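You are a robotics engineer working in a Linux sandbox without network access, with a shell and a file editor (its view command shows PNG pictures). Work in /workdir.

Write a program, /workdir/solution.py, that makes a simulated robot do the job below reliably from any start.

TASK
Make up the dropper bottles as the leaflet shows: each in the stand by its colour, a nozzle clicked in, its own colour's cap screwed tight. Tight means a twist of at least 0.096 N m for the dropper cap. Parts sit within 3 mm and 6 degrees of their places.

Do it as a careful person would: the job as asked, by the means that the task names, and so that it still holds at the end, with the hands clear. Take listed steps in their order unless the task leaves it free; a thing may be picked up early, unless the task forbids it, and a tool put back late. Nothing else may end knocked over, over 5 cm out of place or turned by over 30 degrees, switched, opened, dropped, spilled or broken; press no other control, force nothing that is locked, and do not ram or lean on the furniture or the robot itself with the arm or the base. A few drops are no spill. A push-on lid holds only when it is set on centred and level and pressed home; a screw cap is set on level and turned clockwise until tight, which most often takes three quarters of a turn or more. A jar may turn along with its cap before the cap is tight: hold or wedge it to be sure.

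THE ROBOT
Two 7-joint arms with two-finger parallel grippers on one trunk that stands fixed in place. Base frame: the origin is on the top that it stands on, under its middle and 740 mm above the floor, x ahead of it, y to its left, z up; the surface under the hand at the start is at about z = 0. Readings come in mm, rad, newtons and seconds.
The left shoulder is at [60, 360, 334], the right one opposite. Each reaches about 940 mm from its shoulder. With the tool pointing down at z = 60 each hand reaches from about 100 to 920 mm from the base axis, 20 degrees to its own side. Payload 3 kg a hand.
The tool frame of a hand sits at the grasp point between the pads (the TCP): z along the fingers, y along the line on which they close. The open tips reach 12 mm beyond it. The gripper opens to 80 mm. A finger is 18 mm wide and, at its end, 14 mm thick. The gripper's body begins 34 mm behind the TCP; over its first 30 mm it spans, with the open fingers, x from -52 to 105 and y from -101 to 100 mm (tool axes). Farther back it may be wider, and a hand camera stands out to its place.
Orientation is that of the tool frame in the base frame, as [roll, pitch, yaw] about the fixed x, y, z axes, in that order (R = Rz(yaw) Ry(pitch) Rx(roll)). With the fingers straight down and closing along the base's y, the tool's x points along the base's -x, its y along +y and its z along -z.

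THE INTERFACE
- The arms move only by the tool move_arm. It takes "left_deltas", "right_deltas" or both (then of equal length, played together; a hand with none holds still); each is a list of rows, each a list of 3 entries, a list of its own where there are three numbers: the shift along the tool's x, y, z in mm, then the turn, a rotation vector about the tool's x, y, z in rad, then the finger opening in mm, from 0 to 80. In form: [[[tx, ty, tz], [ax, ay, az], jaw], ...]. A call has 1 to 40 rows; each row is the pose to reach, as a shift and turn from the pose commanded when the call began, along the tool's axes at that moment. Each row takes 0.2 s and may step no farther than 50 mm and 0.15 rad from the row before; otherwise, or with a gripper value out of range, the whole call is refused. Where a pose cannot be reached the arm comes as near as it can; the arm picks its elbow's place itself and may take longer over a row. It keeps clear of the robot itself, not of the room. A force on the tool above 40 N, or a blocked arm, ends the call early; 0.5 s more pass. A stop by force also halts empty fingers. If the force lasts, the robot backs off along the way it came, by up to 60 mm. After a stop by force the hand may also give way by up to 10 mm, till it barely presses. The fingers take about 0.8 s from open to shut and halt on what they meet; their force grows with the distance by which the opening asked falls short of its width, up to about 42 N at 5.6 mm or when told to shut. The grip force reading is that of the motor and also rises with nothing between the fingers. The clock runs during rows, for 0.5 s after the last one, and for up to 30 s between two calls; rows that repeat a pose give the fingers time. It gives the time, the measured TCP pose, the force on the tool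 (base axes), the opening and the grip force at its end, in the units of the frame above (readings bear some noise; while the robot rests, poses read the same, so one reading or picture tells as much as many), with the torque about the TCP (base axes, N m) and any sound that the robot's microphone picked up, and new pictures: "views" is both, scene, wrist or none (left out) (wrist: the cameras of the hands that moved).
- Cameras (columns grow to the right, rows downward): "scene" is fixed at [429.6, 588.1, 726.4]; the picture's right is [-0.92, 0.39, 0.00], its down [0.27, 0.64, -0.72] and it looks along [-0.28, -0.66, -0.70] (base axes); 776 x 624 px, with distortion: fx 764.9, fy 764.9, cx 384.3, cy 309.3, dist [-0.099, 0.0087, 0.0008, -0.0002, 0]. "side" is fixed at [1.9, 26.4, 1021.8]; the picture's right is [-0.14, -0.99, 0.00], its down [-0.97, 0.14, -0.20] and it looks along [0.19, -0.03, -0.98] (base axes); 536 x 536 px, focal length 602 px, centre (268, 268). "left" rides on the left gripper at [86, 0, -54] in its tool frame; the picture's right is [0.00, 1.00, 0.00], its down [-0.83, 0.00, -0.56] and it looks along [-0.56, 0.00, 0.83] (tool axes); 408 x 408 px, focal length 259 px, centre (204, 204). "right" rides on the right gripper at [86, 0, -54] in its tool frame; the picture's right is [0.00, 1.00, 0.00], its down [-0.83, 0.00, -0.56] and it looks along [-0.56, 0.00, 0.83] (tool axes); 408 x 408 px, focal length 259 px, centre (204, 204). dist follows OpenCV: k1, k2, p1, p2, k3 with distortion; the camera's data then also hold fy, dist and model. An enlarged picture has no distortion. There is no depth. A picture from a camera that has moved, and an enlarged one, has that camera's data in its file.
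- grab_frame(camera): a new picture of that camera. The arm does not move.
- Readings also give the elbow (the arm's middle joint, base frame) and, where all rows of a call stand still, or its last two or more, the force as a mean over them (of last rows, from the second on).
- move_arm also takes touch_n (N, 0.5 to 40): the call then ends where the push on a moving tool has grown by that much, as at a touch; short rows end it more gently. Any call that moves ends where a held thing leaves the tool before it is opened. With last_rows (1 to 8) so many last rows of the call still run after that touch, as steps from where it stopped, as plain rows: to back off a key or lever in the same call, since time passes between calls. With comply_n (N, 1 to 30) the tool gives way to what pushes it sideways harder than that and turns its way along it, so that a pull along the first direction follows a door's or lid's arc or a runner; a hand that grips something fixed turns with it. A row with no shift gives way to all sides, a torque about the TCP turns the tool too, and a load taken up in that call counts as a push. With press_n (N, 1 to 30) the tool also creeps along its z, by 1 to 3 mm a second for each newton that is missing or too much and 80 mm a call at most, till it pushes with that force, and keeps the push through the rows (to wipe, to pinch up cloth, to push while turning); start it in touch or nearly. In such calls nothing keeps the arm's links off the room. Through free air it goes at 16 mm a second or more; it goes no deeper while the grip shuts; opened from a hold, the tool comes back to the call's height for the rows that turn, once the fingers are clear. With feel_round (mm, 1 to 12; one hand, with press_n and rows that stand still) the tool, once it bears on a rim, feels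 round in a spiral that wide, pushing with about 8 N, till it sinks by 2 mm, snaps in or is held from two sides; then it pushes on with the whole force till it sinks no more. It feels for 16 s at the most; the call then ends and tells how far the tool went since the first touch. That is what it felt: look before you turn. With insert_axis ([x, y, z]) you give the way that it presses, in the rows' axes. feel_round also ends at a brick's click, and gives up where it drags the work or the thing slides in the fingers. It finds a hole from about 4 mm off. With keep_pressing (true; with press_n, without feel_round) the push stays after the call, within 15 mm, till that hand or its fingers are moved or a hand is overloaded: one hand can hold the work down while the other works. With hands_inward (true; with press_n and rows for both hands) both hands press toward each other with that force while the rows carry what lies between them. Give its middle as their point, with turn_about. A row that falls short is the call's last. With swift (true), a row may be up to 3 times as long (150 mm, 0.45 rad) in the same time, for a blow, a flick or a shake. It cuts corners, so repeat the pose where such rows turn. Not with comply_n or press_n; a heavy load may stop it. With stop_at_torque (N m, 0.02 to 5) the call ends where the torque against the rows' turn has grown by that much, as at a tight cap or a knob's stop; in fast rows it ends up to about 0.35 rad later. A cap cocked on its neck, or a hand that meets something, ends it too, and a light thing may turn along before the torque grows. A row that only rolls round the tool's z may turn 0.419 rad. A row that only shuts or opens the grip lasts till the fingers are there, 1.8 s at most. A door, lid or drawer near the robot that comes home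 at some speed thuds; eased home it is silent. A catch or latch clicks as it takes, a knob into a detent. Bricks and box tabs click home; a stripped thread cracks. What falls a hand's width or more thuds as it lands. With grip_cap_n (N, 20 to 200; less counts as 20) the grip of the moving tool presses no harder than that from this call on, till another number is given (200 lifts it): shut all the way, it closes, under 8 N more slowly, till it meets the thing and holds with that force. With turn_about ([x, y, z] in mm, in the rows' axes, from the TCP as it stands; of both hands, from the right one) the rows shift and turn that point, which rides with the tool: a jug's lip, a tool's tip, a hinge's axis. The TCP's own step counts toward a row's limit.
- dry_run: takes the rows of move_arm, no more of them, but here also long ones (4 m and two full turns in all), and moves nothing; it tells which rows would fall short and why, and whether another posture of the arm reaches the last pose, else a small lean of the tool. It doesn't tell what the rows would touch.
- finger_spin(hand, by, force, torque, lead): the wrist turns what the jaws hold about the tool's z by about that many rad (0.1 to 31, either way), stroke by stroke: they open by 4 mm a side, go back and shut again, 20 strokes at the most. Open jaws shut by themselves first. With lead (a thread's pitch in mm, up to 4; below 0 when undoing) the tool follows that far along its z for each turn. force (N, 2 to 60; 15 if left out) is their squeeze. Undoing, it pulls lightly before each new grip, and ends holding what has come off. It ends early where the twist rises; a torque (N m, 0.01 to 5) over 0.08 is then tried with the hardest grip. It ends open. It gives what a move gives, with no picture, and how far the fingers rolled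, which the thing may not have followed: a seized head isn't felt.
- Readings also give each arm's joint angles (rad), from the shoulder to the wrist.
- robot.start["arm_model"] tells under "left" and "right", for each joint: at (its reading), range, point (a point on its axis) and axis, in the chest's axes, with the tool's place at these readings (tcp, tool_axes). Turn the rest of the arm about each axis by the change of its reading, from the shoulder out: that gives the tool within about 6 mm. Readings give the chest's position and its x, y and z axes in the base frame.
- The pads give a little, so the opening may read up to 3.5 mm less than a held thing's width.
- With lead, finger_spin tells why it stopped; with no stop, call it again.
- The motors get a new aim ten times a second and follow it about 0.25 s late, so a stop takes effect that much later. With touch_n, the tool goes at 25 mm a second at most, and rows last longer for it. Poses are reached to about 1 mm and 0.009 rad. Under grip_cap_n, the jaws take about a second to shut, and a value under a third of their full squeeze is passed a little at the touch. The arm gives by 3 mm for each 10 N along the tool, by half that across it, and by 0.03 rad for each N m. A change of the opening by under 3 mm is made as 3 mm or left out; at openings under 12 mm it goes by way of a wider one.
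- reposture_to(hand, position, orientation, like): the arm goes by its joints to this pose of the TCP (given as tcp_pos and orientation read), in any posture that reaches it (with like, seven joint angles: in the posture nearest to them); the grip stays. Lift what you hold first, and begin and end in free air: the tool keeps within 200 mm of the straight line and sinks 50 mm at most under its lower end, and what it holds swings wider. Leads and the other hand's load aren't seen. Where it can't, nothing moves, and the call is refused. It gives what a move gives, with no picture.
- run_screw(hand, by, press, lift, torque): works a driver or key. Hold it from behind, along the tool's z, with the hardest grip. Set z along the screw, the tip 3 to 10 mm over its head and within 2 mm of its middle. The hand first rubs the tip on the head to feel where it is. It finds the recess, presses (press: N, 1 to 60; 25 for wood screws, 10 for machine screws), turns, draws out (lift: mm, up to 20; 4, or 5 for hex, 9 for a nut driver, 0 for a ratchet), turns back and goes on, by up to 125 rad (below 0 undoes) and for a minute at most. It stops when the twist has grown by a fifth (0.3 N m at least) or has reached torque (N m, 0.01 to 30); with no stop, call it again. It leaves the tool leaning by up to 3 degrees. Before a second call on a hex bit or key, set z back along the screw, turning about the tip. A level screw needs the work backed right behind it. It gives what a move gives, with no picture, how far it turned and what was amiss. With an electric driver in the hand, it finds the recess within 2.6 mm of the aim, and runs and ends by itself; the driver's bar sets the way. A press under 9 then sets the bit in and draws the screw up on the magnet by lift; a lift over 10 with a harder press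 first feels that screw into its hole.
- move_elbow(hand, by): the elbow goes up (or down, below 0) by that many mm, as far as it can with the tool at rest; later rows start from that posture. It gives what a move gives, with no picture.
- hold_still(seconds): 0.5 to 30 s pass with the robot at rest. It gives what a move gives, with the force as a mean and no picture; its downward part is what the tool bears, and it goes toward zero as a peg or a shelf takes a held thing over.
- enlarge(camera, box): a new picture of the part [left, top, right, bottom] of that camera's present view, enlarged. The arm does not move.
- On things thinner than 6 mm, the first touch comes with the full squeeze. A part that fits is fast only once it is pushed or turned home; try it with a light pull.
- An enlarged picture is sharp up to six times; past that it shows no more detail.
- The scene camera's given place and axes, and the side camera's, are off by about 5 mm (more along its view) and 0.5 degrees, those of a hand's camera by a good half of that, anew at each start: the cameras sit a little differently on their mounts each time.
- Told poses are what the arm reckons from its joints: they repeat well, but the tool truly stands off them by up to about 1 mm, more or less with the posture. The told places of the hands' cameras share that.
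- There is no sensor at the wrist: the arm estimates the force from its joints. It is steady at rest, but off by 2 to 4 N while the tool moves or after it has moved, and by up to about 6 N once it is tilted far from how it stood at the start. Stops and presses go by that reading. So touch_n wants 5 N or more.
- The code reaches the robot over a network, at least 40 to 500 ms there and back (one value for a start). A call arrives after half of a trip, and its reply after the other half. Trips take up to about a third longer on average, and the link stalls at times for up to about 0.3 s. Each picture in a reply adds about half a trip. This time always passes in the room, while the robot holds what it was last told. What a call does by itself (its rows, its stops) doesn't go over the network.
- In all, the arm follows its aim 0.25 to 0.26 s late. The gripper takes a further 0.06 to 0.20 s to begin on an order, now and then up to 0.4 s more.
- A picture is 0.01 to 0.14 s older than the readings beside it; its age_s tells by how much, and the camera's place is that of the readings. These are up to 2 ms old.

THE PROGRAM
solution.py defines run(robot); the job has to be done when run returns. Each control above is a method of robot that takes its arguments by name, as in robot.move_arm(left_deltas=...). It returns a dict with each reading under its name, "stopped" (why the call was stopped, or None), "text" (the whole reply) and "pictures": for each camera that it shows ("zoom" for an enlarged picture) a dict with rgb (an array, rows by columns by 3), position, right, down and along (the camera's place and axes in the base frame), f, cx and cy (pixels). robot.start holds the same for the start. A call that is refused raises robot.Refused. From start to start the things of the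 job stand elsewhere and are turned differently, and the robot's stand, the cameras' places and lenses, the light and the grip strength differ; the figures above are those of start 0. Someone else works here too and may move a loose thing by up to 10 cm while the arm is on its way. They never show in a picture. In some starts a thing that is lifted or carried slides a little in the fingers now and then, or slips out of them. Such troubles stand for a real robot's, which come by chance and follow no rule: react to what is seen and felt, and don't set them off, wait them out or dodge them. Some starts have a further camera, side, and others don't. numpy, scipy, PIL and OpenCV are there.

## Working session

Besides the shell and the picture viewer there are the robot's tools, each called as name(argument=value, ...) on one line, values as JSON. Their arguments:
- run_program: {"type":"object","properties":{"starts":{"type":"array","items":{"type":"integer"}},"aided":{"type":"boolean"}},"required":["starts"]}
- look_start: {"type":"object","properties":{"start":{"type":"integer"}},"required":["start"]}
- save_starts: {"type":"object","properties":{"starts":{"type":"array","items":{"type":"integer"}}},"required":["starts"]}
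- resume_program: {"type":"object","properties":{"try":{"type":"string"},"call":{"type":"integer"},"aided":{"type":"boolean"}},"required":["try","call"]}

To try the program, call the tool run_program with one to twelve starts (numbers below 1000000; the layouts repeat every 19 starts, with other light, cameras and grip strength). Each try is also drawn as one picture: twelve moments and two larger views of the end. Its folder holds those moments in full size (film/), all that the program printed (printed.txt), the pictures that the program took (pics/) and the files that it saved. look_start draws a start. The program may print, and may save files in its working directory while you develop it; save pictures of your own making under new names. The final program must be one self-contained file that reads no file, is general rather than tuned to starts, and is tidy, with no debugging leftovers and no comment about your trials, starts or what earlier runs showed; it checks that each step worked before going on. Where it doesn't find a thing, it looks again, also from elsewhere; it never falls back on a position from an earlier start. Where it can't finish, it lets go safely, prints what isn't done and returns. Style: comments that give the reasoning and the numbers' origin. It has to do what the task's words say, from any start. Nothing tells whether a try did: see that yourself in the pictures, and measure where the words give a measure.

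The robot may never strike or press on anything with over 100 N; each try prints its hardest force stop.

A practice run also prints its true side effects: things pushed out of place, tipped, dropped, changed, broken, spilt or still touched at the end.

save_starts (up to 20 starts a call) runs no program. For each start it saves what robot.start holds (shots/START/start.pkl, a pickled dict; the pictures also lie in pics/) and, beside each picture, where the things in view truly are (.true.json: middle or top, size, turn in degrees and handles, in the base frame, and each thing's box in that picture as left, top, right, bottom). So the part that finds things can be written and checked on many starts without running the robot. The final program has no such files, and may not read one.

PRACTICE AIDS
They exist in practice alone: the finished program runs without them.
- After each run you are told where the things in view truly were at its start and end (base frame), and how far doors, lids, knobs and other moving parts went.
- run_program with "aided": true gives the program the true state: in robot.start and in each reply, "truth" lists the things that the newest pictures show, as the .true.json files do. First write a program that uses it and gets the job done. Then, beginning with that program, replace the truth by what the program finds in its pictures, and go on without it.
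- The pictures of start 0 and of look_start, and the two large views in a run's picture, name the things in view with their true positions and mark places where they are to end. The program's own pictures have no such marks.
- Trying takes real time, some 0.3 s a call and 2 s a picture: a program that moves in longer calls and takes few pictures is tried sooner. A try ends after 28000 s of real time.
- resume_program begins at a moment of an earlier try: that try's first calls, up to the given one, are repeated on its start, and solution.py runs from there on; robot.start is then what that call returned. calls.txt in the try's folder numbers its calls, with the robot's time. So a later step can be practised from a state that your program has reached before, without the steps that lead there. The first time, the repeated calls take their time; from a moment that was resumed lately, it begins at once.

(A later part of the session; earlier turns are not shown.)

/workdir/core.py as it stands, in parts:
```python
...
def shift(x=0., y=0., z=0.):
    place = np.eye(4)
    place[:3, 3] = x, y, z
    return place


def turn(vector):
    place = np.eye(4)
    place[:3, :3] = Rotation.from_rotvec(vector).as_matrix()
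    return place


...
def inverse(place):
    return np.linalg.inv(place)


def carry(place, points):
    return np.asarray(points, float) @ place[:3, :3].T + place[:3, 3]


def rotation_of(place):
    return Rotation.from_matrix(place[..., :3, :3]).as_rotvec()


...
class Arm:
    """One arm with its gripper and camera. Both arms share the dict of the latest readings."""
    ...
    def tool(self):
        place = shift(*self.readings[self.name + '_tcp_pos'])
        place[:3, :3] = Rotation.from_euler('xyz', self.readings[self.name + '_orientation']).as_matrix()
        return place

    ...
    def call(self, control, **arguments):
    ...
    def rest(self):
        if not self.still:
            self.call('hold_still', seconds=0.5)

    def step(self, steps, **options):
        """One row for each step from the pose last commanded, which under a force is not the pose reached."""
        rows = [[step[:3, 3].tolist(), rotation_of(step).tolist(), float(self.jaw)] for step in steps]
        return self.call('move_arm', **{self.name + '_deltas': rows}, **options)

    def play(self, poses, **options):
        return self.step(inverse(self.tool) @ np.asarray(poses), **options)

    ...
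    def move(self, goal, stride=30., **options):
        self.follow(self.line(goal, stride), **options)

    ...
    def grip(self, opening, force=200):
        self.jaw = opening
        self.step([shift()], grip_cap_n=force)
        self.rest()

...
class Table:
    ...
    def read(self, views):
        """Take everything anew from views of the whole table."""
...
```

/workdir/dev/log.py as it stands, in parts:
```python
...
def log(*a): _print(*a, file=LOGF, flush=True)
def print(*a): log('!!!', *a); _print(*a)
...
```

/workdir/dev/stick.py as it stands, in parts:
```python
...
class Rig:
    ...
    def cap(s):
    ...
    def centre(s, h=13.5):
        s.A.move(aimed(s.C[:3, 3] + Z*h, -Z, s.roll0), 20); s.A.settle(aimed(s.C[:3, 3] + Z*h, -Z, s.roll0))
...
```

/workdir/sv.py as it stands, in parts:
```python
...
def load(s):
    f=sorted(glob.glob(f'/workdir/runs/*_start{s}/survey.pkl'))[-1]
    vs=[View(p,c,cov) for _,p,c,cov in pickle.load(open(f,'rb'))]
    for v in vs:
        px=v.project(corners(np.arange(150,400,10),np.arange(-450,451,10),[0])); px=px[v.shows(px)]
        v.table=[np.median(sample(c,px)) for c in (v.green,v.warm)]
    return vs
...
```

```bash
cd /workdir && cat src/p5_find.py; cat dev/stick.py dev/log.py
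```

```text
# ---------------------------------------------------------------- finding things on the table

CELL = 3.       # side of a cell in the plan of the table
MATCH = 0.55    # the least score of a part: true ones reach 0.6 to 0.95, chance likenesses seldom 0.5
PLAN = np.stack(np.meshgrid(np.arange(0, 760, CELL), np.arange(-660, 661, CELL), [0.], indexing='ij'), -1)[:, :, 0]


def plans(views, colour, height):
    """Each view's likeness map laid on the plan at that height; masked where the view does not show it."""
    layers = []
    for view in views:
        pixels = view.project(PLAN + (0, 0, height))
        layers.append(np.ma.array(sample(cv2.blur(view.likeness(colour), (5, 5)), pixels), mask=~view.shows(pixels)))
    return np.ma.stack(layers)


def oblong(plan, half, angles):
    """Where an oblong with these half sides stands out most from a rim round it: the contrast, and its pose."""
    reach = int(np.hypot(*half) / CELL) + 8
    cells = CELL * corners(*[np.arange(-reach, reach + 1)] * 2, [0]).reshape(2 * reach + 1, -1, 3)
    best = -1, None
    for angle in angles:
        distance = Block(turn(Z * angle), (*half, 1000)).distance(cells)
        inner, rim = (distance < -2) & (distance > -16), (distance > 3) & (distance < 15)
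        scores = cv2.filter2D(plan.astype(np.float32), -1, inner / inner.sum() - rim / rim.sum())
        if scores.max() > best[0]:
            best = scores.max(), shift(*PLAN.reshape(-1, 3)[scores.argmax()]) @ turn(Z * angle)
    return best


def covered(blocks, margin):
    """The cells of the plan that lie under these blocks or within the margin of them."""
    cells = np.zeros(PLAN.shape[:2], bool)
    for block in blocks:
        cells |= block.distance(PLAN + (0, 0, block.place[2, 3])) < margin
    return cells


def peaks(plan, free, count):
    """The plan's clearest spots of a part's size among the free cells. Stripes of 57 mm or more are none."""
    plan = cv2.GaussianBlur(plan.astype(np.float32), (0, 0), 4 / CELL)
    plan = plan - np.maximum(*(cv2.morphologyEx(plan, cv2.MORPH_OPEN, np.ones(line)) for line in ((1, 25), (25, 1))))
    tops = (plan == cv2.dilate(plan, np.ones((9, 9)))) & (plan > 0.12) & free
    return PLAN[tops][np.argsort(-plan[tops])[:count]]


class Clutter:
    """Whatever else is not bare table, as columns as high as the storage box (159 mm); used like a block."""
    HEIGHT = 165.

    def __init__(self, cells):
        cells = cv2.morphologyEx(cells.astype(np.uint8), cv2.MORPH_OPEN,
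                                 cv2.getStructuringElement(cv2.MORPH_ELLIPSE, (19, 19)))
        self.distances = CELL * cv2.distanceTransform(1 - cells, cv2.DIST_L2, 5)

    def distance(self, points):
        cells = np.clip(np.round((points[..., :2] - PLAN[0, 0, :2]) / CELL), 0, np.array(PLAN.shape[:2]) - 1).astype(int)
        return np.hypot(self.distances[cells[..., 0], cells[..., 1]], np.maximum(points[..., 2] - self.HEIGHT, 0))


def find_leaflet(views):
    """The leaflet, from the strip of table that it hides. It faces the robot; the blue lid is no part of it."""
    plan = (plans(views, 'any', 0) - plans(views, 'blue', 0)).min(0).filled(0) * (np.abs(PLAN[..., 1]) < 540)
    contrast, place = oblong(plan, (100, LEAFLET_HALF), np.radians(np.arange(-24, 25, 1.5)))
    if contrast < 0.3:
        raise Trouble('the leaflet is not to be seen')
    place, _ = fit(views, LEAFLET, place @ shift(-100), reach=12)
    return Thing('leaflet', fit(views, LEAFLET, place, reach=4)[0])


def tints(views, points):
    """For each colour, how much of it the views show at these points."""
    shown = [(view, view.project(points)[view.shows(view.project(points))]) for view in views]
    return np.array([np.concatenate([[0]] + [sample(view.likeness(colour), pixels) for view, pixels in shown
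                                             if len(pixels)]).mean() for colour in COLOURS])


def find_stand(views, free, known=None):
    """The stand, and the colours of its dots along its x. Its oblong fits two ways round; the dots tell which."""
    plan = (plans(views, 'any', STAND_HEIGHT) - plans(views, 'wood', STAND_HEIGHT)).min(0).filled(0) * free
    contrast, place = oblong(plan, STAND_HALF, np.radians(np.arange(0, 180, 3)))
    ways = []
    for way in (place, place @ turn(Z * np.pi)):
        way, _ = fit(views, STAND, way, reach=6)
        dots = np.array([tints(views, carry(way, ring(4, STAND_HEIGHT) + (k * PITCH, DOT_Y, 0))) for k in (-1, 0, 1)])
        ways += [(dots[range(3), [COLOURS.index(colour) for colour in order]].min(), order, way)
                 for order in ([known] if known else itertools.permutations(COLOURS))]
    tint, order, place = max(ways, key=first)
    if contrast < 0.4 or tint < 0.15:
        raise Trouble('the stand with its three dots is not to be seen')
    return Thing('stand', fit(views, STAND, place)[0]), order


def find_holder(views, free):
    contrast, place = oblong(plans(views, 'wood', HOLDER_HEIGHT).mean(0).filled(0) * free, HOLDER_HALF,
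                             np.radians(np.arange(0, 180, 4)))
    return Thing('holder', fit(views, HOLDER, place, reach=5)[0]) if contrast > 0.4 else None


def attitudes(kind, spot, fixtures):
    """The ways in which a part may rest near a spot: lists of poses, each with whether it leans."""
    around, up = np.arange(24) * np.pi / 12, np.pi / 2
    gaps = [(thing.blocks()[0].distance(np.r_[spot[:2], 8]), thing) for thing in fixtures]
    levels = [round(2 * thing.middle[2]) for gap, thing in gaps if gap < 0] + [0] * all(gap > -12 for gap, _ in gaps)
    ways = []
    for level in levels:
        turns = {'bottle': ((around[:6], up), (around, 0)), 'cap': ((around[:12], 0), ([0], up)),
                 'nozzle': ((around, NOZZLE_RISE), ([0], up))}[kind]
        ways += [([resting(kind, spot, level, azimuth, rise) for azimuth in azimuths], False) for azimuths, rise in turns]
    if kind == 'nozzle' and HOLDER_HEIGHT in levels:
        ways[1] = [resting(kind, spot, HOLDER_HEIGHT - PLUG_LENGTH, 0, up)], False      # its plug in a hole
    if kind != 'bottle' and any(-12 < gap < 20 for gap, _ in gaps):
        ways += [([resting(kind, spot, 0, azimuth, rise) for azimuth in around], True) for rise in (-0.7, 0.2, 0.6)]
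    return ways


def spread_of(thing):
    """How far a resting part may be off its guessed pose: x, y, z and the turns about them."""
    if thing.leans:
        return 30, 30, 5, 0.4, 0.4, 1
    return 30, 30, 0.3, 0.005, 0.005, float(thing.kind == 'bottle' or abs(thing.axis[2]) < 0.9)


def paint(view, thing):
    """The likeness map of a part. A bottle has white labels and a white neck."""
    white = view.likeness('white')
    if thing.kind == 'nozzle':
        return white
    return np.maximum(view.likeness(thing.colour), white) if thing.kind == 'bottle' else view.likeness(thing.colour)


def seen_in(views, thing, blocks):
    """The views that show most of a part, those that look most steeply on it first."""
    points = carry(thing.place, np.vstack(thing.shape.pieces)[::13])
    good = [view for view in views if (view.shows(view.project(points)) & ~view.hidden(points, blocks)).mean() > 0.7]
    return sorted(good, key=lambda view: -unit(view.eye - thing.middle)[2])


def score(views, thing, blocks):
    """From 0 to 1, the mean of how well a part's area and its outline match the views."""
    area = np.mean([sweep(view, paint(view, thing), thing.shape, [thing.place], 0)[0][0] for view in views])
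    return (area + support(views, thing.shape, thing.place, blocks)) / 2


def refit(views, thing, blocks):
    """A resting part fitted anew. One that was taken to lean, but turns out to lie flat, is laid flat."""
    place, _ = fit(views, thing.shape, thing.place, spread_of(thing), 4, blocks)
    thing = Thing(thing.kind, place, thing.colour, thing.leans)
    flat = thing.laid_flat()
    if thing.leans and angle_between(flat.axis, thing.axis) < 0.12 and abs(flat.middle[2] - thing.middle[2]) < 2:
        return refit(views, flat, blocks)
    return thing


def identify(views, kind, colour, spot, fixtures, radius=14):
    """The best score of such a part near the spot, and the part. Leaning is rare, so it has to match better."""
    blocks = blocks_of(fixtures)
    best = 0, None
    for places, leans in attitudes(kind, spot, fixtures):
        guess = Thing(kind, places[0], colour, leans)
        shown = seen_in(views, guess, blocks if not leans else ())[:3]
        for match, place in sweep(shown[0], paint(shown[0], guess), guess.shape, places, radius)[:2] if shown else ():
            if match > 0.3:
                thing = refit(shown, Thing(kind, place, colour, leans), blocks)
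                best = max(best, (score(shown, thing, blocks) - 0.04 * thing.leans, thing), key=first)
    return best


def right_way_round(views, cap):
    """A cap's pose with its z toward the closed end: inside its rim the open end is darker by a fifth or more."""
    votes = 0
    for view, end in itertools.product(views, (-1, 1)):
        rim, bore = (view.project(carry(cap.place, ring(radius, end * CAP_HALF))) for radius in (11, 4))
        facing = end * cap.axis @ unit(view.eye - cap.middle - end * CAP_HALF * cap.axis)
        if facing > 0.15 and view.shows(rim).all():
            rim, bore = (np.log(np.median(sample(view.rgb, pixels).max(1)) + 8.) for pixels in (rim, bore))
            votes -= end * facing ** 2 * np.clip(rim - bore - 0.2, -0.2, 0.2)
    return cap.place @ turn(Y * np.pi) if votes < 0 else cap.place


def find_parts(views, free, fixtures, wanted):
    """The loose parts: for each (kind, colour) in wanted the best match that no better one overlaps."""
    found = []
    solid = plans(views, 'any', 14).min(0).filled(0)
    for colour in COLOURS:
        for spot in peaks(solid * plans(views, colour, 14).mean(0).filled(0), free, 4):
            found += [identify(views, kind, colour, spot, fixtures) for kind in ('bottle', 'cap')
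                      if (kind, colour) in wanted]
    if ('nozzle', None) in wanted:
        white = np.max([plans(views, 'white', height).mean(0).filled(0) for height in (8, 22)], 0)
        free = free & ~covered(blocks_of(thing for match, thing in found if match > MATCH), 4)
        found += [identify(views, 'nozzle', None, spot, fixtures) for spot in peaks(white, free, 12)]
    parts, wanted = [], list(wanted)
    for match, thing in sorted(found, key=first, reverse=True):
        if (match > MATCH and (thing.kind, thing.colour) in wanted
                and all(block.distance(thing.middle) > 3 for block in blocks_of(parts))):
            wanted.remove((thing.kind, thing.colour))
            if thing.kind == 'cap':
                thing.place = right_way_round(views, thing)
            parts.append(thing)
    return parts


STEPS = ('bottle', 'nozzle', 'cap')
# Height of each part's origin over the table when it is in place. A tight cap's rim is 12.8 mm under the mouth.
MOUTH = POCKET_FLOOR + BOTTLE_HEIGHT
SEAT_HEIGHT = {'bottle': POCKET_FLOOR, 'nozzle': MOUTH, 'cap': MOUTH - 12.8 + CAP_HALF}
# The robot's mast, which leans back, with its foot and bracket; and the mounting plates of the arms.
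ROBOT = [post(shift(z=100) @ turn(-0.15 * Y), 24, 0, 1000), post(shift(), 54, 0, 75), Block(shift(-20, 0, 86), (96, 31, 19)),
         Block(shift(20, 360), (85, 98, 25), 30), Block(shift(20, -360), (85, 98, 25), 30)]


class Table:
    """What is where, and how many of the steps each colour has had."""

    def __init__(self):
        self.leaflet = self.clutter = self.stand = self.holder = self.dots = None
        self.parts = []
        self.stage = dict.fromkeys(COLOURS, 0)

    @property
    def fixtures(self):
        return [thing for thing in (self.stand, self.holder) if thing]

    def seat(self, kind, colour):
        return self.stand.place @ shift((self.dots.index(colour) - 1) * PITCH, POCKET_Y, SEAT_HEIGHT[kind])

    def things(self, *but):
        """All things on the table, but for these and for those in the pockets of these colours."""
        fitted = [Thing(kind, self.seat(kind, colour), colour) for colour in COLOURS if colour not in but
                  for kind in STEPS[:self.stage[colour]]]
        return [thing for thing in self.fixtures + fitted + self.parts if thing not in but]

    def blocks(self, *but):
        return ROBOT + ([self.clutter] + blocks_of([self.leaflet] + self.things(*but)) if self.leaflet else [])

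    def filled(self, kind):
        """The table as it will be when all parts of that kind are in place, without the loose parts."""
        table = copy.copy(self)
        table.parts, table.stage = [], dict.fromkeys(COLOURS, STEPS.index(kind) + 1)
        return table

    def takers(self, part):
        """The colours that still need this part."""
        return [colour for colour in COLOURS if part.colour in (colour, None) and part.kind in STEPS[self.stage[colour]:]]

    def wanted(self):
        return [(kind, None if kind == 'nozzle' else colour) for colour in COLOURS for kind in STEPS[self.stage[colour]:]]

    def missing(self):
        """The parts that are still needed, but have not been found."""
        return list(Counter(self.wanted()) - Counter((part.kind, part.colour) for part in self.parts))

    def read(self, views):
        """Take everything anew from views of the whole table."""
        leaflet = find_leaflet(views)
        behind = covered([Block(leaflet.place @ shift(200), (200, LEAFLET_HALF, 1))], 8)
        robot = covered(ROBOT[1:] + BASES, 4)
        free = ~behind & ~robot & (PLAN[..., 0] < leaflet.place[0, 3] + 200)
        self.stand, self.dots = find_stand(views, free, self.dots)
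        self.holder = find_holder(views, free)
        # The table shows through the box's walls, so the box counts by its lid.
        cells = (plans(views, 'any', 0).min(0).filled(1) > 0.4) & ~behind & ~robot & ~covered(blocks_of(self.fixtures), 8)
        self.leaflet, self.clutter = leaflet, Clutter(cells | (plans(views, 'blue', 155).min(0).filled(0) > 0.4))
        free &= (self.clutter.distances > 9) & ~covered(self.stand.blocks(), 2)
        before, self.parts = self.parts, find_parts(views, free, self.fixtures, self.wanted())
        for k, part in enumerate(self.parts):   # what has not moved keeps its pose, which may come from a closer look
            for old in before:
                along = part.axis @ old.axis
                if (str(old) == str(part) and np.linalg.norm(old.middle - part.middle) < 2.5
                        and (abs(along) if part.kind == 'cap' else along) > 0.99):
                    self.parts[k] = old
def begin(robot, folder, fitno, hand):
    R = pickle.load(open(f'/workdir/runs/{folder}/readings.pkl', 'rb')); R['whole'] = pickle.load(open('/workdir/shots/%s/start.pkl' % folder.split('start')[1], 'rb'))['pictures']
    R.update(robot.start); A = Arm(robot, hand, R); A.jaw = 40; A.rest()
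    f = pickle.load(open(f'/workdir/runs/{folder}/fit{fitno:03d}.pkl', 'rb')); A.table = f[2][0][5]
    return A, f
class Rig:
    def __init__(s, robot):
        s.A, f = begin(robot, '020_start1', 67, 'left'); A = s.A
        s.home = A.tool; A.move(shift(z=60) @ A.tool); A.calibrate(); A.grip(40); A.settle(s.home)
        s.C = f[8].copy(); s.roll0 = A.tool[:3, 0].copy()
    def cap(s):
        A = s.A; v = A.look(s.C[:3, 3], 36); best = []
        for dy in (0, 5, -5, 10, -10):
            top = s.C[:3, 3] + Z*10 + dy*A.tool[:3, 1]; foot = np.r_[s.C[:2, 3], 4]; ax = unit(top - foot)
            best.append(_fit([v], CAP, aimed(foot + ax*(s.C[2, 3] - 4), ax), (3, 3, 2, .03, .03, 0), 3, finger_blocks(A.tool, A.opening)))
        P, m = max(best, key=lambda x: x[1]); off = carry(inverse(A.tool), carry(P, (0, 0, 13)))
        stuck = abs(off[1]) > (A.opening - 26)/2 - 1.5
        n = draw('c', [v], CAP, P)
        if not stuck: s.C = shift(*P[:3, 3])
        return stuck, off, P, m, n
    def centre(s, h=13.5):
        s.A.move(aimed(s.C[:3, 3] + Z*h, -Z, s.roll0), 20); s.A.settle(aimed(s.C[:3, 3] + Z*h, -Z, s.roll0))
    def loosen(s, by=.9):
        A = s.A; A.grip(0, 20); A.step([turn(-Z*a) for a in np.arange(.1, by + .01, .1)], press_n=12); A.grip(40)
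    def recover(s):
        A = s.A
        def a(): A.grip(64); A.grip(44)
        def b():
            st, off, *_ = s.cap(); T = A.tool; y = -np.sign(off[1])*6.5
            A.move(T @ shift(0, y), 4); A.move(T @ shift(14, y), 4); A.move(T @ shift(14, 0), 4); A.move(T, 4)
        def c(): A.grip(0, 20); A.step([turn(-Z*a) for a in np.arange(.05, .31, .05)], press_n=12); A.grip(40)
        def d(): A.grip(80); A.grip(46)
        for name, f in (('slide', b), ('counter', c), ('open60', a), ('slide', b), ('counter', c), ('open80', d)):
            f(); st, off, P, m, n = s.cap(); log('RECOVER', name, 'stuck' if st else 'free', off, P[:3, 3], f'{m:.2f} #{n}')
            if not st: return True
        return False
    def trial(s, tag, tighten, h=13.5):
        A = s.A; s.centre(h); q0 = A.joints[6]; note = tighten(); q1 = A.joints[6]; w = A.opening; A.grip(40)
        st, off, P, m, n = s.cap(); log('TRIAL', tag, 'STUCK' if st else 'ok', f'turn={q0 - q1:.2f} w={w} z={P[2, 3]:.2f} m={m:.2f} #{n}', off, note)
        if st and not s.recover(): return False
        s.loosen(); st, *_ = s.cap()
        if st:
            log('TRIAL stuck on loosening')
            if not s.recover(): return False
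        return True
    def rows(s, grip, stop, row=.06, press=16, total=1.9):
        def f():
            s.A.grip(0, grip); r = s.A.step([turn(Z*a) for a in np.arange(row, total, row)[:40]], stop_at_torque=stop, press_n=press)
            return (r['stopped'] or 'no stop')[:22], r['left_moment'][2]
        return f
    def spin(s, **k):
        def f():
            r = s.A.call('finger_spin', hand='left', by=2.5, lead=3, **k)
            return [l[:230] for l in extra(r)]
        return f
    def steps(s, grip, stop, row=.04, press=10, show=False):
        def f():
            A = s.A; A.grip(0, grip); M = []
            A.step([shift()]*6, press_n=press, keep_pressing=True)
            for k in range(50):
                r = A.step([turn(Z*row)], press_n=press, keep_pressing=True); M.append(r['left_moment'][2])
                if len(M) > 1 and min(M[-2:]) > stop or M[-1] > stop + .1: break
            return np.round(np.array(M)*100).astype(int).tolist()
        return f
    def off_trial(s, dx, grip, press, total, h=13.5, stop=None):
        A = s.A; G = aimed(s.C[:3, 3] + Z*h, -Z, s.roll0) @ shift(-dx); A.move(G, 20); A.settle(G); A.grip(0, grip); w0 = A.opening; M = []; F = []
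        A.step([shift()]*6, press_n=press, keep_pressing=True); c = shift(dx)
        for k in range(int(total/.15)):
            r = A.step([c @ turn(Z*a) @ inverse(c) for a in (.05, .1, .15)], press_n=press, keep_pressing=True); M.append(r['left_moment'][2]); F.append(np.hypot(*A.force[:2]))
            if r['stopped']: break
        w = A.opening; A.grip(40)
        st, off, P, m, n = s.cap(); log('TRIAL', dx, grip, press, 'STUCK' if st else 'ok', f'w={w0}/{w} at={P[:3, 3].round(1)} m={m:.2f} #{n}', off.round(1), np.round(np.array(M)*100).astype(int).tolist(), f'F={max(F):.0f}', r['stopped'] or '')
        return not st or s.recover()
    def curve(s, row, n, until=None):
        A = s.A; M = []
        for k in range(n):
            r = A.step([turn(Z*row)]); M.append(r['left_moment'][2])
            if until and len(M) > 3 and M[-1] - np.median(M[:4]) > until: break
        return np.round(np.array(M)*100).astype(int).tolist()
def run(robot):
    s = Rig(robot); A = s.A
    s.centre(); log('TRIAL air', s.curve(.04, 15), s.curve(-.04, 15))
    for k in range(8):
        s.centre(); A.grip(0, 200); g = A.readings['left_grasp_force']; w = A.opening; A.step([shift(z=1), shift(z=2)]); F = A.force
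        if k:
            back = s.curve(-.05, 14)
        else: back = []
        fw = s.curve(.04, 50, .2); F2 = A.force; held = []
        for _ in range(3): held.append(A.call('hold_still', seconds=1)['left_moment'][2])
        A.grip(40); st, off, P, m, n = s.cap()
        log('TRIAL', 'STUCK' if st else 'ok', f'g={g} w={w} at={P[:3, 3].round(1)} m={m:.2f} #{n}', off.round(1), F, F2, 'back', back, 'fw', fw, held, A.readings['left_moment'][2])
        if st and not s.recover(): return
import pickle, re, time as _time, sys as _sys, traceback
np.set_printoptions(precision=2, suppress=True, linewidth=170)
LOGF = open('log.txt', 'w'); _T0 = _time.time(); _print = print
def log(*a): _print(*a, file=LOGF, flush=True)
def print(*a): log('!!!', *a); _print(*a)
def extra(reply):
    return [l for l in reply['text'].split('\n') if l and not l.startswith(('t:', 'left_', 'right_', 'chest', 'left joints', 'right joints', 'head pan'))]
_call = Arm.call
def call(self, control, **a):
    try: r = _call(self, control, **a)
    except Trouble as e: log('   X', self.name, control, e); raise
    h = self.name
    if control != 'hold_still' or extra(r):
        opt = {k: v for k, v in a.items() if not k.endswith('deltas') and k not in ('hand', 'position', 'orientation', 'like')}
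        n = len(a.get(h + '_deltas', []))
        dq = np.abs(self.joints - a['like']).max() if 'like' in a else 0
        log(f"      {r['t']:.1f} {h[0]} {control} {n or ''} {opt or ''} p={r[h+'_tcp_pos']} F={r[h+'_contact_force']} Mz={r[h+'_moment'][2]} w={r[h+'_grip_width']}", f'DQ={dq:.2f}' if dq > .05 else '', extra(r) or "")
    return r
Arm.call = call
NDRAW = [0]; FITS = []; INSIDE = [0]
def draw(tag, views, shape=None, place=None, blocks=()):
    ims = []
    for v in views:
        im = v.rgb[..., ::-1].copy()
        if shape is not None:
            for p in outline(v, shape, place, blocks)[1]: cv2.circle(im, (int(round(p[0])), int(round(p[1]))), 1, (0, 255, 0), -1)
        ims.append(im)
    NDRAW[0] += 1; cv2.imwrite(f'fit{NDRAW[0]:03d}_{tag}.jpg', np.hstack(ims)); return NDRAW[0]
_fit = fit
def fit(views, shape, place, spread=FLAT, reach=3., blocks=(), axes=np.eye(3)):
    r = _fit(views, shape, place, spread, reach, blocks, axes)
    if INSIDE[0] == 1: FITS.append((views, shape, place, spread, reach, blocks, axes, r))
    return r
def quiet(f):
    def g(*a, **k):
        old, INSIDE[0] = INSIDE[0], 2
        try: return f(*a, **k)
        finally: INSIDE[0] = old
    return g
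identify = quiet(identify)
def slim(v): return (cv2.imencode('.png', v.rgb)[1], v.focal, v.centre, v.camera, v.covers, v.table)
def watch(name):
    f = getattr(Job, name)
    def g(self, *a, **k):
        old, INSIDE[0] = INSIDE[0], 1; FITS.clear()
        try: return f(self, *a, **k)
        finally:
            INSIDE[0] = old
            if FITS:
                views, shape, start, spread, reach, blocks, axes, (place, match) = max(FITS, key=lambda x: x[-1][1])
                kind = {id(s): n for n, s in [*SHAPES.items(), ('neck', NECK)]}[id(shape)]
                n = draw(f'{name[8:12]}_{kind}', views[-1:], shape, place, blocks); start = FITS[0][2]
                d = (carry(place, shape.middle) - carry(start, shape.middle)) @ axes; w = rotation_of(place @ inverse(start)) @ axes
                log(f'   {name} {kind} #{n} match={match:.2f} fits={len(FITS)} d={d} w={w} at={place[:3, 3]}')
                pickle.dump((name, kind, [slim(v) for v in views], start, spread, reach, [(b.place, b.half, b.rounding) for b in blocks if isinstance(b, Block)], axes, place, match), open(f'fit{n:03d}.pkl', 'wb'))
                FITS.clear()
    setattr(Job, name, g)
for _n in ('measure_fixtures', 'measure_resting', 'measure_held', 'measure_seat', 'look_at_seat'): watch(_n)
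def trace(name, show):
    f = getattr(Job, name)
    def g(self, *a, **k):
        log(f"{name.upper()} t={self.arms[0].readings['t']:.0f} real={_time.time() - _T0:.0f}", show(self, *a)); r = f(self, *a, **k)
        if name in ('press', 'lower'): log('   ->', r)
        return r
    setattr(Job, name, g)
trace('take', lambda s, p, w: f'{p} at {p.middle} axis {p.axis} leans={p.leans} {w.arm.name} {w.grasp.use} open={w.grasp.opening:.0f} cost={w.cost:.1f}')
for _n in ('hand_over', 'put_in', 'screw'): trace(_n, lambda s, a, c, *r: f'{a.name} {c}')
for _n in ('put_down', 'press', 'lower'): trace(_n, lambda s, a, *r: a.name)
for _n in ('survey', 'clear', 'resume'): trace(_n, lambda s, *r: r)
_read = Table.read; NREAD = [0]
def read(self, views):
    NREAD[0] += 1; pickle.dump(([slim(v) for v in views], self.stage, self.dots), open(f'survey{NREAD[0]}.pkl', 'wb'))
    quiet(_read)(self, views)
    log('   table', self.dots, self.stand.place[:2, 3], [f'{p} {p.middle.round()} {"L" * p.leans}' for p in self.parts], 'missing', self.missing())
Table.read = read
_run = run
def run(robot):
    pickle.dump(dict(robot.start, pictures=None), open('readings.pkl', 'wb'))
    try: _run(robot)
    except Exception: log(traceback.format_exc()); raise
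    log('END', _time.time() - _T0)
```

```bash
cd /workdir && grep -h "TRIAL\|RECOVER" runs/025_start1/log.txt | cut -c1-700; grep -h "TRIAL" runs/02[1-4]_start1/log.txt | grep -i "spin" | cut -c1-500; grep -h "END\|^SCREW" runs/020_start1/log.txt runs/020_start6/log.txt | head -20
```

```text
TRIAL air [7, 5, 1, 4, -3, 4, 6, 13, 10, 9, 6, 16, 12, 10, 11] [12, 12, 17, 17, 16, 9, 9, 7, 18, 12, 18, 13, 14, 11, 7]
TRIAL ok g=50.1 w=26.0 at=[299.9 -12.   90.5] m=0.94 #1 [ 0.8 -0.4 -0.1] [-0.7  0.7  2.2] [-1.3 -2.3  1.8] back [] fw [10, 7, 10, 13, 10, 15, 20, 14, 13, 14, 8, 9, 2, 6, 7, 8, 7, 12, 7, 5, 12, 6, 8, 6, 14, 9, 9, 14, 17, 17, 13, 11, 14, 10, 13, 10, 12, 15, 12, 17, 23, 22, 51] [0.43, 0.4, 0.37] -0.02
TRIAL ok g=49.7 w=25.5 at=[300.  -12.8  90.3] m=0.95 #2 [ 0.5 -0.1  0.7] [-2.5  0.2  4.1] [-3.5  0.   5.7] back [-10, -9, -11, -10, -24, -7, 5, 2, -5, 2, 7, 6, 13, 12] fw [13, 18, 19, 22, 15, 5, 6, 9, 10, 13, 11, 9, 14, 8, 12, 17, 17, 97] [0.88, 0.8, 0.75] 0.09
TRIAL ok g=50.0 w=25.5 at=[299.9 -13.2  90.4] m=0.96 #3 [0.5 0.5 0.7] [-2.4  2.3  5.9] [-3.3  2.7  4.8] back [7, -1, -13, -14, -9, -6, -12, -10, -5, 2, 6, 3, 5, 2] fw [2, 8, 13, 18, 19, 17, 18, 22, 25, 20, 20, 24, 28, 27, 33] [0.35, 0.35, 0.35] 0.16
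TRIAL ok g=49.4 w=25.8 at=[300.  -13.1  90.4] m=0.96 #4 [-0.6 -0.2 -1.4] [-2.7  1.6  4.8] [-3.   0.5  2.6] back [9, 4, -5, -2, 0, 4, 5, -1, 2, 7, 7, 6, 8, 4] fw [10, 7, 5, 12, 11, 9, 11, 12, 18, 13, 12, 19, 26, 27, 25, 27, 28, 21, 19, 66] [0.57, 0.52, 0.49] 0.09
TRIAL ok g=50.1 w=25.5 at=[300.1 -13.3  90.2] m=0.96 #5 [0.3 0.2 0.7] [-0.8  2.5  6. ] [-2.9  3.1  5.8] back [13, 4, -1, 3, -3, -4, 0, 0, 3, -3, 5, 2, -3, 2] fw [14, 12, 7, 7, 10, 16, 15, 14, 15, 20, 26, 20, 20, 24, 34] [0.32, 0.34, 0.35] 0.17
TRIAL ok g=50.0 w=26.0 at=[300.1 -13.4  90.3] m=0.97 #6 [0.4 0.1 0.1] [-2.   2.9  5.1] [-2.9  1.4  4.4] back [11, -8, -2, -3, 3, -2, -5, 1, 12, 12, 16, 3, 13, 8] fw [6, 19, 17, 12, 9, -4, -7, -5, 0, 7, 13, 19, 20, 20, 19, 21, 18, 24, 24, 59] [0.54, 0.54, 0.48] 0.12
TRIAL STUCK g=50.6 w=25.3 at=[297.8  -8.2  91.4] m=0.93 #7 [-0.1  7.2 -0.3] [-2.3  1.6  5.1] [-2.2  3.4  5.3] back [1, -8, -8, -5, -8, -5, 3, -1, 0, 7, 4, 0, 1, 3] fw [13, 11, 6, 7, 13, 2, 7, 10, 14, 12, 14, 17, 23, 25, 24, 34] [0.35, 0.35, 0.34] 0.28
RECOVER slide stuck [-4.97  6.91  2.44] [296.73  -9.28  88.14] 0.79 #9
RECOVER counter stuck [ 0.2   7.2  -0.63] [289.03 -10.51  92.02] 0.80 #10
RECOVER open60 stuck [-9.03  9.18  4.63] [294.78  -2.62  86.19] 0.54 #11
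RECOVER slide stuck [-10.64  -8.55  -0.57] [302.34 -18.16  90.64] 0.42 #13
RECOVER counter free [-9.4  -2.46  2.3 ] [296.25 -10.06  89.42] 0.51 #14
TRIAL STUCK g=39.1 w=0.0 at=[289.1 -16.   89.5] m=0.15 #15 [  0.5 -10.9   0.4] [-1.5  0.7 -0.6] [ 1.3 -1.6  1.5] back [3, 6, 7, 3, -3, 1, 2, 10, 4, 9, 14, -1, -3, 0] fw [4, 4, 8, 10, 9, 8, 11, 11, 4, 7, 11, 7, 14, 16, 12, 7, 16, 10, 9, 13, 13, 12, 17, 6, 5, 9, 10, 8, 11, 7, 10, 12, 16, 11, 16, 12, 14, 17, 13, 15, 11, 17, 13, 9, 11, 16, 12, 10, 10, 4] [0.04, 0.05, 0.09] 0.04
RECOVER slide stuck [-0.83 -9.58 -0.12] [287.79 -16.14  88.51] 0.15 #17
RECOVER counter free [  1.81  -0.93 -23.82] [291.82 -12.47  88.62] 0.42 #18
TRIAL spin15 STUCK turn=0.16 w=40.5 z=91.74 m=0.91 #1 [ 1.27 -7.1  -0.77] ['fingers rolled: 2.234', 'strokes: 5', 'stopped: it turns too hard, or the strokes slip, at about 0.76 N m']
SCREW t=706 real=638 left red
SCREW t=960 real=913 right yellow
SCREW t=1334 real=1179 left yellow
SCREW t=1520 real=1342 right blue
SCREW t=1582 real=1388 right blue
END 1652.4451246261597
SCREW t=767 real=693 right yellow
SCREW t=891 real=780 right yellow
SCREW t=1010 real=867 left yellow
SCREW t=1179 real=1024 left yellow
SCREW t=1390 real=1179 left red
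SCREW t=1873 real=1550 right blue
SCREW t=2170 real=1790 left blue
SCREW t=2234 real=1854 left blue
SCREW t=2307 real=1901 left blue
END 2691.7772846221924
```

```bash
cd /workdir && python - <<'E'
s=open('dev/stick.py').read()
i=s.index('def run(robot):')
open('dev/rig.py','w').write(s[:i])
E
cat > dev/e1.py <<'E'
def run(robot):
    s = Rig(robot); A = s.A
    s.centre(); T = A.tool
    for k in range(30):
        A.step([turn(Z*.02)]); q = rotation_of(inverse(T) @ A.tool)[2]
        W = []
        for f in (20, 200):
            A.grip(0, f); W.append([A.call('hold_still', seconds=.5)['left_grip_width'] for _ in range(3)])
        A.grip(36); st, off, P, m, n = s.cap()
        log('TRIAL', f'{q:.3f}', W, 'STUCK' if st else 'ok', off.round(1), f'm={m:.2f}')
        if st: return
E
python build.py log rig e1 && sed -n 1,20p build.py
```

```text
2003 lines
import sys,glob
parts=[open(f).read().rstrip('\n') for f in sorted(glob.glob('/workdir/src/p*.py'))]
text='\n\n\n'.join(parts)+'\n'
open('/workdir/core.py','w').write(text)
for name in sys.argv[1:]: text+='\n\n'+open(f'/workdir/dev/{name}.py').read()
open('/workdir/solution.py','w').write(text)
print(len(text.split('\n')),'lines')
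```

resume_program(try="020_start1", call=664)

```text
start 1: the program ran to its end; ended at 893 s after 116 calls; force stops 0; side effects: dropper red cap is still touched; picture: runs/026_start1/film.png
truly, at the start (base frame, mm): bottle stand middle [350.0, 29.0, 13.0], turned 48.0 degrees; paint bottle middle [245.0, 188.0, 39.0], turned -118.0 degrees; paint bottle middle [421.0, 212.0, 39.0], turned 36.0 degrees; paint bottle middle [121.0, 53.0, 39.0], turned 84.0 degrees; dropper nozzle middle [203.0, -149.0, 6.0], turned -25.0 degrees; dropper cap middle [411.0, -350.0, 13.0], turned -57.0 degrees; dropper nozzle middle [296.0, -118.0, 6.0], turned -177.0 degrees; dropper cap middle [141.0, -183.0, 13.0], turned 129.0 degrees; dropper nozzle middle [413.0, -217.0, 6.0], turned 133.0 degrees; dropper cap middle [222.0, -266.0, 13.0], turned -81.0 degrees; dropper leaflet middle [587.0, -85.0, 133.0], turned -85.0 degrees; box lid middle [595.0, 460.0, 147.0], turned -90.0 degrees; paint pot middle [630.0, -470.0, 44.0], turned -93.0 degrees; nozzle holder middle [330.0, -175.0, 8.0], turned -90.0 degrees; paint pot middle [580.0, -560.0, 44.0], turned -66.0 degrees; storage box middle [595.0, 460.0, 76.0], turned -90.0 degrees
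truly, at the end (base frame, mm): bottle stand middle [350.0, 29.0, 13.0], turned 48.0 degrees; paint bottle middle [301.0, -14.0, 44.0], turned -42.0 degrees; paint bottle middle [344.0, 35.0, 43.0], turned 48.0 degrees; paint bottle middle [386.0, 82.0, 43.0], turned 138.0 degrees; dropper nozzle middle [344.0, 35.0, 92.0], turned 168.0 degrees; dropper cap middle [301.0, -16.0, 92.0], turned -105.0 degrees; dropper cap middle [141.0, -183.0, 13.0], turned 129.0 degrees; dropper nozzle middle [386.0, 83.0, 92.0], turned -56.0 degrees; dropper cap middle [222.0, -278.0, 13.0], turned 55.0 degrees; nozzle holder middle [330.0, -175.0, 8.0], turned -90.0 degrees; dropper leaflet middle [587.0, -85.0, 133.0], turned -85.0 degrees
```

```bash
cd /workdir && grep -h "TRIAL\|RECOVER" runs/026_start1/log.txt | cut -c1-300; tail -12 runs/026_start1/log.txt | cut -c1-200; tail -15 runs/026_start1/calls.txt | cut -c1-150
```

```text
TRIAL 0.019 [[26.0, 26.0, 26.0], [26.0, 26.0, 26.0]] ok [ 0.6 -0.1  0.7] m=0.91
TRIAL 0.037 [[26.0, 26.0, 26.0], [26.0, 26.0, 26.0]] ok [ 0.7 -0.1  0.5] m=0.94
TRIAL 0.054 [[26.0, 26.0, 26.0], [26.0, 26.0, 26.0]] ok [ 0.7 -0.   0.4] m=0.94
TRIAL 0.079 [[26.0, 26.0, 26.0], [26.0, 26.0, 26.0]] ok [ 0.8 -0.   0.3] m=0.95
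TRIAL 0.096 [[26.0, 26.0, 26.0], [26.0, 26.0, 26.0]] ok [ 0.8 -0.1  0.1] m=0.91
TRIAL 0.114 [[26.0, 26.0, 26.0], [26.0, 26.0, 26.0]] ok [0.9 0.  0.7] m=0.96
TRIAL 0.140 [[26.0, 26.0, 26.0], [25.5, 25.5, 25.5]] STUCK [ 1.1 -4.7 -0.2] m=0.95
      863.3 l move_arm 1 {'grip_cap_n': 200} p=[301.1, -12.7, 104.1] F=[-1.7, 0.7, 0.1] Mz=0.11 w=36.1  
TRIAL 0.096 [[26.0, 26.0, 26.0], [26.0, 26.0, 26.0]] ok [ 0.8 -0.1  0.1] m=0.91
      865.3 l move_arm 1  p=[301.1, -12.7, 104.0] F=[-1.9, 0.2, 0.2] Mz=0.11 w=36.1  
      866.9 l move_arm 1 {'grip_cap_n': 20} p=[301.1, -12.7, 104.7] F=[-2.0, 0.1, 0.8] Mz=0.11 w=26.0  
      872.4 l move_arm 1 {'grip_cap_n': 200} p=[301.1, -12.7, 104.7] F=[-2.1, 0.1, 0.7] Mz=0.11 w=26.0  
      877.7 l move_arm 1 {'grip_cap_n': 200} p=[301.1, -12.7, 104.7] F=[-2.1, 0.1, 0.6] Mz=0.13 w=35.9  
TRIAL 0.114 [[26.0, 26.0, 26.0], [26.0, 26.0, 26.0]] ok [0.9 0.  0.7] m=0.96
      879.7 l move_arm 1  p=[301.3, -12.7, 104.7] F=[-2.0, 0.3, 0.8] Mz=0.08 w=35.9  
      881.2 l move_arm 1 {'grip_cap_n': 20} p=[300.9, -12.6, 104.5] F=[-2.3, 0.4, 0.9] Mz=0.02 w=26.0  
      886.8 l move_arm 1 {'grip_cap_n': 200} p=[300.9, -12.6, 104.5] F=[-2.5, 0.6, 0.9] Mz=0.0 w=25.5  
      892.0 l move_arm 1 {'grip_cap_n': 200} p=[300.9, -12.6, 104.6] F=[-2.6, 0.6, 1.4] Mz=0.02 w=35.4  
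TRIAL 0.140 [[26.0, 26.0, 26.0], [25.5, 25.5, 25.5]] STUCK [ 1.1 -4.7 -0.2] m=0.95
766 878.8 s enlarge
767 879.7 s move_arm
768 881.2 s move_arm
769 882.3 s hold_still
770 883.4 s hold_still
771 884.4 s hold_still
772 885.5 s hold_still
773 886.8 s move_arm
774 887.8 s hold_still
775 888.9 s hold_still
776 890.0 s hold_still
777 891.0 s hold_still
778 892.0 s move_arm
779 893.0 s hold_still
780 893.1 s enlarge
```

```bash
cd /workdir && python - <<'E'
import json,glob
f=sorted(glob.glob('shots/1/pics/*.true.json'))[0]; d=json.load(open(f)); print(f); print(json.dumps(d)[:900])
E
cat > dev/e1.py <<'E'
def truth(robot):
    r = robot.grab_frame(camera='left'); T = r['truth']
    if isinstance(T, dict): T = sum((list(v) for v in T.values()), []) if 'left' in T else T.get('things', T)
    return [(t['name'][-6:], t.get('turn', t.get('turn_deg'))) for t in T if abs(t['middle'][0] - 301) < 8 and abs(t['middle'][1] + 13) < 8]
def run(robot):
    s = Rig(robot); A = s.A
    log(str(robot.grab_frame(camera='left')['truth'])[:1500])
    s.centre(); T = A.tool
    for d in [0] + [.196]*4 + [-.1]*8 + [.05]*10:
        A.step([turn(Z*d/2), turn(Z*d)]); q = rotation_of(inverse(T) @ A.tool)[2]
        A.grip(0, 20); w = A.opening; g = A.readings['left_grasp_force']
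        try: tr = truth(robot)
        except Exception as e: tr = repr(e)
        A.grip(36)
        log('TRIAL', f'{q:.3f} {np.degrees(q):.1f}', w, g, tr)
    st, off, P, m, n = s.cap(); log('TRIAL', st, off)
E
python build.py log rig e1
```

```text
shots/1/pics/000_left.true.json
{"time_s": 0.0, "things": [{"name": "bottle stand", "centre": [350.0, 29.0, 13.0], "size": [210.0, 86.0, 26.0], "yaw": 48.0, "tilt": 0, "foot_top_z": [0.0, 26.0]}, {"name": "paint bottle", "centre": [245.0, 188.0, 39.0], "size": [34.0, 34.0, 78.0], "yaw": -118.0, "tilt": 0, "foot_top_z": [0.0, 78.0]}, {"name": "paint bottle", "centre": [421.0, 212.0, 39.0], "size": [34.0, 34.0, 78.0], "yaw": 36.0, "tilt": 0, "foot_top_z": [0.0, 78.0]}, {"name": "paint bottle", "centre": [121.0, 53.0, 39.0], "size": [34.0, 34.0, 78.0], "yaw": 84.0, "tilt": 0, "foot_top_z": [0.0, 78.0]}, {"name": "dropper nozzle", "centre": [203.0, -149.0, 6.0], "size": [17.0, 17.0, 33.0], "yaw": -25.0, "tilt": 105, "foot_top_z": [-8.0, 20.0]}, {"name": "dropper cap", "centre": [411.0, -350.0, 13.0], "size": [26.0, 26.0, 43.0], "yaw": -57.0, "tilt": 90, "foot_top_z": [0.0, 26.0]}, {"name": "dropper nozzle", "centre": [296.
2008 lines
```

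resume_program(try="020_start1", call=664, aided=true)

```text
start 1: the program ran to its end; ended at 930 s after 162 calls; force stops 0; side effects: dropper red cap is still touched; picture: runs/027_start1/film.png
truly, at the start (base frame, mm): bottle stand middle [350.0, 29.0, 13.0], turned 48.0 degrees; paint bottle middle [245.0, 188.0, 39.0], turned -118.0 degrees; paint bottle middle [421.0, 212.0, 39.0], turned 36.0 degrees; paint bottle middle [121.0, 53.0, 39.0], turned 84.0 degrees; dropper nozzle middle [203.0, -149.0, 6.0], turned -25.0 degrees; dropper cap middle [411.0, -350.0, 13.0], turned -57.0 degrees; dropper nozzle middle [296.0, -118.0, 6.0], turned -177.0 degrees; dropper cap middle [141.0, -183.0, 13.0], turned 129.0 degrees; dropper nozzle middle [413.0, -217.0, 6.0], turned 133.0 degrees; dropper cap middle [222.0, -266.0, 13.0], turned -81.0 degrees; dropper leaflet middle [587.0, -85.0, 133.0], turned -85.0 degrees; box lid middle [595.0, 460.0, 147.0], turned -90.0 degrees; paint pot middle [630.0, -470.0, 44.0], turned -93.0 degrees; nozzle holder middle [330.0, -175.0, 8.0], turned -90.0 degrees; paint pot middle [580.0, -560.0, 44.0], turned -66.0 degrees; storage box middle [595.0, 460.0, 76.0], turned -90.0 degrees
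truly, at the end (base frame, mm): bottle stand middle [350.0, 29.0, 13.0], turned 48.0 degrees; paint bottle middle [300.0, -11.0, 44.0], turned -43.0 degrees; paint bottle middle [344.0, 35.0, 43.0], turned 48.0 degrees; paint bottle middle [386.0, 82.0, 43.0], turned 138.0 degrees; dropper nozzle middle [344.0, 35.0, 92.0], turned 168.0 degrees; dropper cap middle [301.0, -8.0, 92.0], turned -122.0 degrees; dropper cap middle [141.0, -183.0, 13.0], turned 129.0 degrees; dropper nozzle middle [386.0, 83.0, 92.0], turned -56.0 degrees; dropper cap middle [222.0, -278.0, 13.0], turned 55.0 degrees; nozzle holder middle [330.0, -175.0, 8.0], turned -90.0 degrees; dropper leaflet middle [587.0, -85.0, 133.0], turned -85.0 degrees
```

```bash
cd /workdir && grep -h "TRIAL\|RECOVER" runs/027_start1/log.txt | cut -c1-60; grep -h "centre" runs/027_start1/log.txt | cut -c1-700
```

```text
TRIAL 0.000 0.0 26.0 20.2 KeyError('middle')
TRIAL 0.195 11.2 25.8 19.7 KeyError('middle')
TRIAL 0.389 22.3 25.5 19.9 KeyError('middle')
TRIAL 0.582 33.4 26.0 19.6 KeyError('middle')
TRIAL 0.777 44.5 25.3 20.2 KeyError('middle')
TRIAL 0.680 39.0 25.8 20.2 KeyError('middle')
TRIAL 0.578 33.1 26.0 20.7 KeyError('middle')
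TRIAL 0.480 27.5 26.0 19.9 KeyError('middle')
TRIAL 0.378 21.7 25.5 20.2 KeyError('middle')
TRIAL 0.280 16.0 25.5 19.8 KeyError('middle')
TRIAL 0.179 10.3 25.3 20.3 KeyError('middle')
TRIAL 0.083 4.8 25.8 19.9 KeyError('middle')
TRIAL -0.018 -1.0 26.0 20.2 KeyError('middle')
TRIAL 0.029 1.7 26.0 20.3 KeyError('middle')
TRIAL 0.078 4.5 25.8 20.6 KeyError('middle')
TRIAL 0.126 7.2 25.8 20.2 KeyError('middle')
TRIAL 0.177 10.1 25.8 20.2 KeyError('middle')
TRIAL 0.230 13.2 25.5 19.6 KeyError('middle')
TRIAL 0.275 15.8 25.8 20.0 KeyError('middle')
TRIAL 0.324 18.6 25.5 19.8 KeyError('middle')
TRIAL 0.376 21.6 25.8 20.7 KeyError('middle')
TRIAL 0.423 24.2 25.8 20.6 KeyError('middle')
TRIAL 0.477 27.3 25.8 19.6 KeyError('middle')
TRIAL True [ 1.21  4.76 -0.3 ]
[{'name': 'bottle stand', 'centre': [350.0, 28.0, 13.0], 'size': [210.0, 86.0, 26.0], 'yaw': 48.0, 'tilt': 0, 'foot_top_z': [0.0, 26.0]}, {'name': 'paint bottle', 'centre': [301.0, -12.0, 43.0], 'size': [34.0, 34.0, 78.0], 'yaw': -42.0, 'tilt': 0, 'foot_top_z': [4.0, 82.0]}, {'name': 'paint bottle', 'centre': [344.0, 35.0, 43.0], 'size': [34.0, 34.0, 78.0], 'yaw': 48.0, 'tilt': 0, 'foot_top_z': [4.0, 82.0]}, {'name': 'paint bottle', 'centre': [386.0, 82.0, 43.0], 'size': [34.0, 34.0, 78.0], 'yaw': 138.0, 'tilt': 0, 'foot_top_z': [4.0, 82.0]}, {'name': 'dropper nozzle', 'centre': [344.0, 35.0, 92.0], 'size': [17.0, 17.0, 33.0], 'yaw': 168.0, 'tilt': 0, 'foot_top_z': [75.0, 108.0]}, {'name': '
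```

```bash
cd /workdir && cat > dev/rig2.py <<'E'
class Rig:
    def __init__(s, robot, hand='left', at=(301, -13), jaw=36):
        R = pickle.load(open('/workdir/runs/020_start1/readings.pkl', 'rb')); R.update(robot.start)
        s.A = A = Arm(robot, hand, R); A.jaw = jaw; A.rest(); s.robot = robot; s.at = np.array(at, float)
    def state(s):
        A = s.A; T = s.robot.grab_frame(camera=A.name)['truth']
        near = lambda name: min((t for t in T if name in t['name']), key=lambda t: np.linalg.norm(t['centre'][:2] - s.at))
        c, b, st = near('cap'), near('bottle') if 0 else near('paint bottle'), near('stand')
        off = carry(inverse(A.tool), c['centre']); s.c = np.array(c['centre']); s.yaw = c['yaw']
        s.stuck = abs(off[1]) > 2.4 or c['tilt'] > 1
        return f"{'STUCK' if s.stuck else 'free'} off={off.round(1)} cap={c['yaw']:.0f} tilt={c['tilt']} b={b['yaw']:.0f} z={b['centre'][2]} st={st['centre'][:2]} {st['yaw']}"
E
cat > dev/e1.py <<'E'
def run(robot):
    s = Rig(robot); A = s.A; log('TRIAL', s.state()); T = A.tool
    for z in (2, 4, 6, 9, 12):
        A.play([T @ shift(z=z)]); A.rest(); log('TRIAL down', z, A.force, carry(inverse(T), A.tool[:3, 3]), s.state())
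    A.move(T, 4); log('TRIAL up', s.state())
E
python build.py log rig2 e1
```

```text
1929 lines
```

resume_program(try="026_start1", call=779, aided=true)

```text
start 1: the program ran to its end; ended at 905 s after 19 calls; force stops 1, the hardest at 44 N; side effects: dropper red cap is still touched; picture: runs/028_start1/film.png
truly, at the start (base frame, mm): bottle stand middle [350.0, 29.0, 13.0], turned 48.0 degrees; paint bottle middle [245.0, 188.0, 39.0], turned -118.0 degrees; paint bottle middle [421.0, 212.0, 39.0], turned 36.0 degrees; paint bottle middle [121.0, 53.0, 39.0], turned 84.0 degrees; dropper nozzle middle [203.0, -149.0, 6.0], turned -25.0 degrees; dropper cap middle [411.0, -350.0, 13.0], turned -57.0 degrees; dropper nozzle middle [296.0, -118.0, 6.0], turned -177.0 degrees; dropper cap middle [141.0, -183.0, 13.0], turned 129.0 degrees; dropper nozzle middle [413.0, -217.0, 6.0], turned 133.0 degrees; dropper cap middle [222.0, -266.0, 13.0], turned -81.0 degrees; dropper leaflet middle [587.0, -85.0, 133.0], turned -85.0 degrees; box lid middle [595.0, 460.0, 147.0], turned -90.0 degrees; paint pot middle [630.0, -470.0, 44.0], turned -93.0 degrees; nozzle holder middle [330.0, -175.0, 8.0], turned -90.0 degrees; paint pot middle [580.0, -560.0, 44.0], turned -66.0 degrees; storage box middle [595.0, 460.0, 76.0], turned -90.0 degrees
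truly, at the end (base frame, mm): bottle stand middle [350.0, 29.0, 13.0], turned 48.0 degrees; paint bottle middle [301.0, -14.0, 44.0], turned -42.0 degrees; paint bottle middle [344.0, 35.0, 43.0], turned 48.0 degrees; paint bottle middle [386.0, 82.0, 43.0], turned 138.0 degrees; dropper nozzle middle [344.0, 35.0, 92.0], turned 168.0 degrees; dropper cap middle [302.0, -16.0, 91.0], turned -105.0 degrees; dropper cap middle [141.0, -183.0, 13.0], turned 129.0 degrees; dropper nozzle middle [386.0, 83.0, 92.0], turned -56.0 degrees; dropper cap middle [222.0, -278.0, 13.0], turned 55.0 degrees; nozzle holder middle [330.0, -175.0, 8.0], turned -90.0 degrees; dropper leaflet middle [587.0, -85.0, 133.0], turned -85.0 degrees
```

```bash
cd /workdir && grep -h "TRIAL\|RECOVER\|Error" runs/028_start1/log.txt | cut -c1-200
```

```text
TRIAL STUCK off=[ 0.1 -3.3 12.7] cap=-105 tilt=3 b=-42 z=44.0 st=[350.0, 29.0] 48.0
TRIAL down 2 [-2.7  0.8  5.6] [-0.23 -0.45  0.1 ] STUCK off=[ 0.5 -3.8 12.6] cap=-105 tilt=3 b=-42 z=44.0 st=[350.0, 29.0] 48.0
TRIAL down 4 [-2.4  1.  14.5] [-0.89 -1.27  0.2 ] STUCK off=[ 0.2 -3.2 12.5] cap=-105 tilt=4 b=-42 z=44.0 st=[350.0, 29.0] 48.0
TRIAL down 6 [-2.5  0.8 26.1] [-0.82 -2.28  0.9 ] STUCK off=[ 0.3 -3.1 11.8] cap=-105 tilt=4 b=-42 z=44.0 st=[350.0, 28.0] 48.0
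TRIAL down 9 [-3.2  1.1  2.5] [-0.88 -3.1   0.3 ] STUCK off=[ 0.5 -3.1 12.5] cap=-105 tilt=5 b=-42 z=44.0 st=[350.0, 28.0] 48.0
TRIAL down 12 [-2.7 -0.2 28.2] [-1.99 -3.7   0.9 ] STUCK off=[ 0.7 -2.6 11.9] cap=-105 tilt=6 b=-42 z=44.0 st=[350.0, 29.0] 48.0
TRIAL up STUCK off=[ 0.  -3.1 13.3] cap=-105 tilt=4 b=-42 z=44.0 st=[350.0, 29.0] 48.0
```

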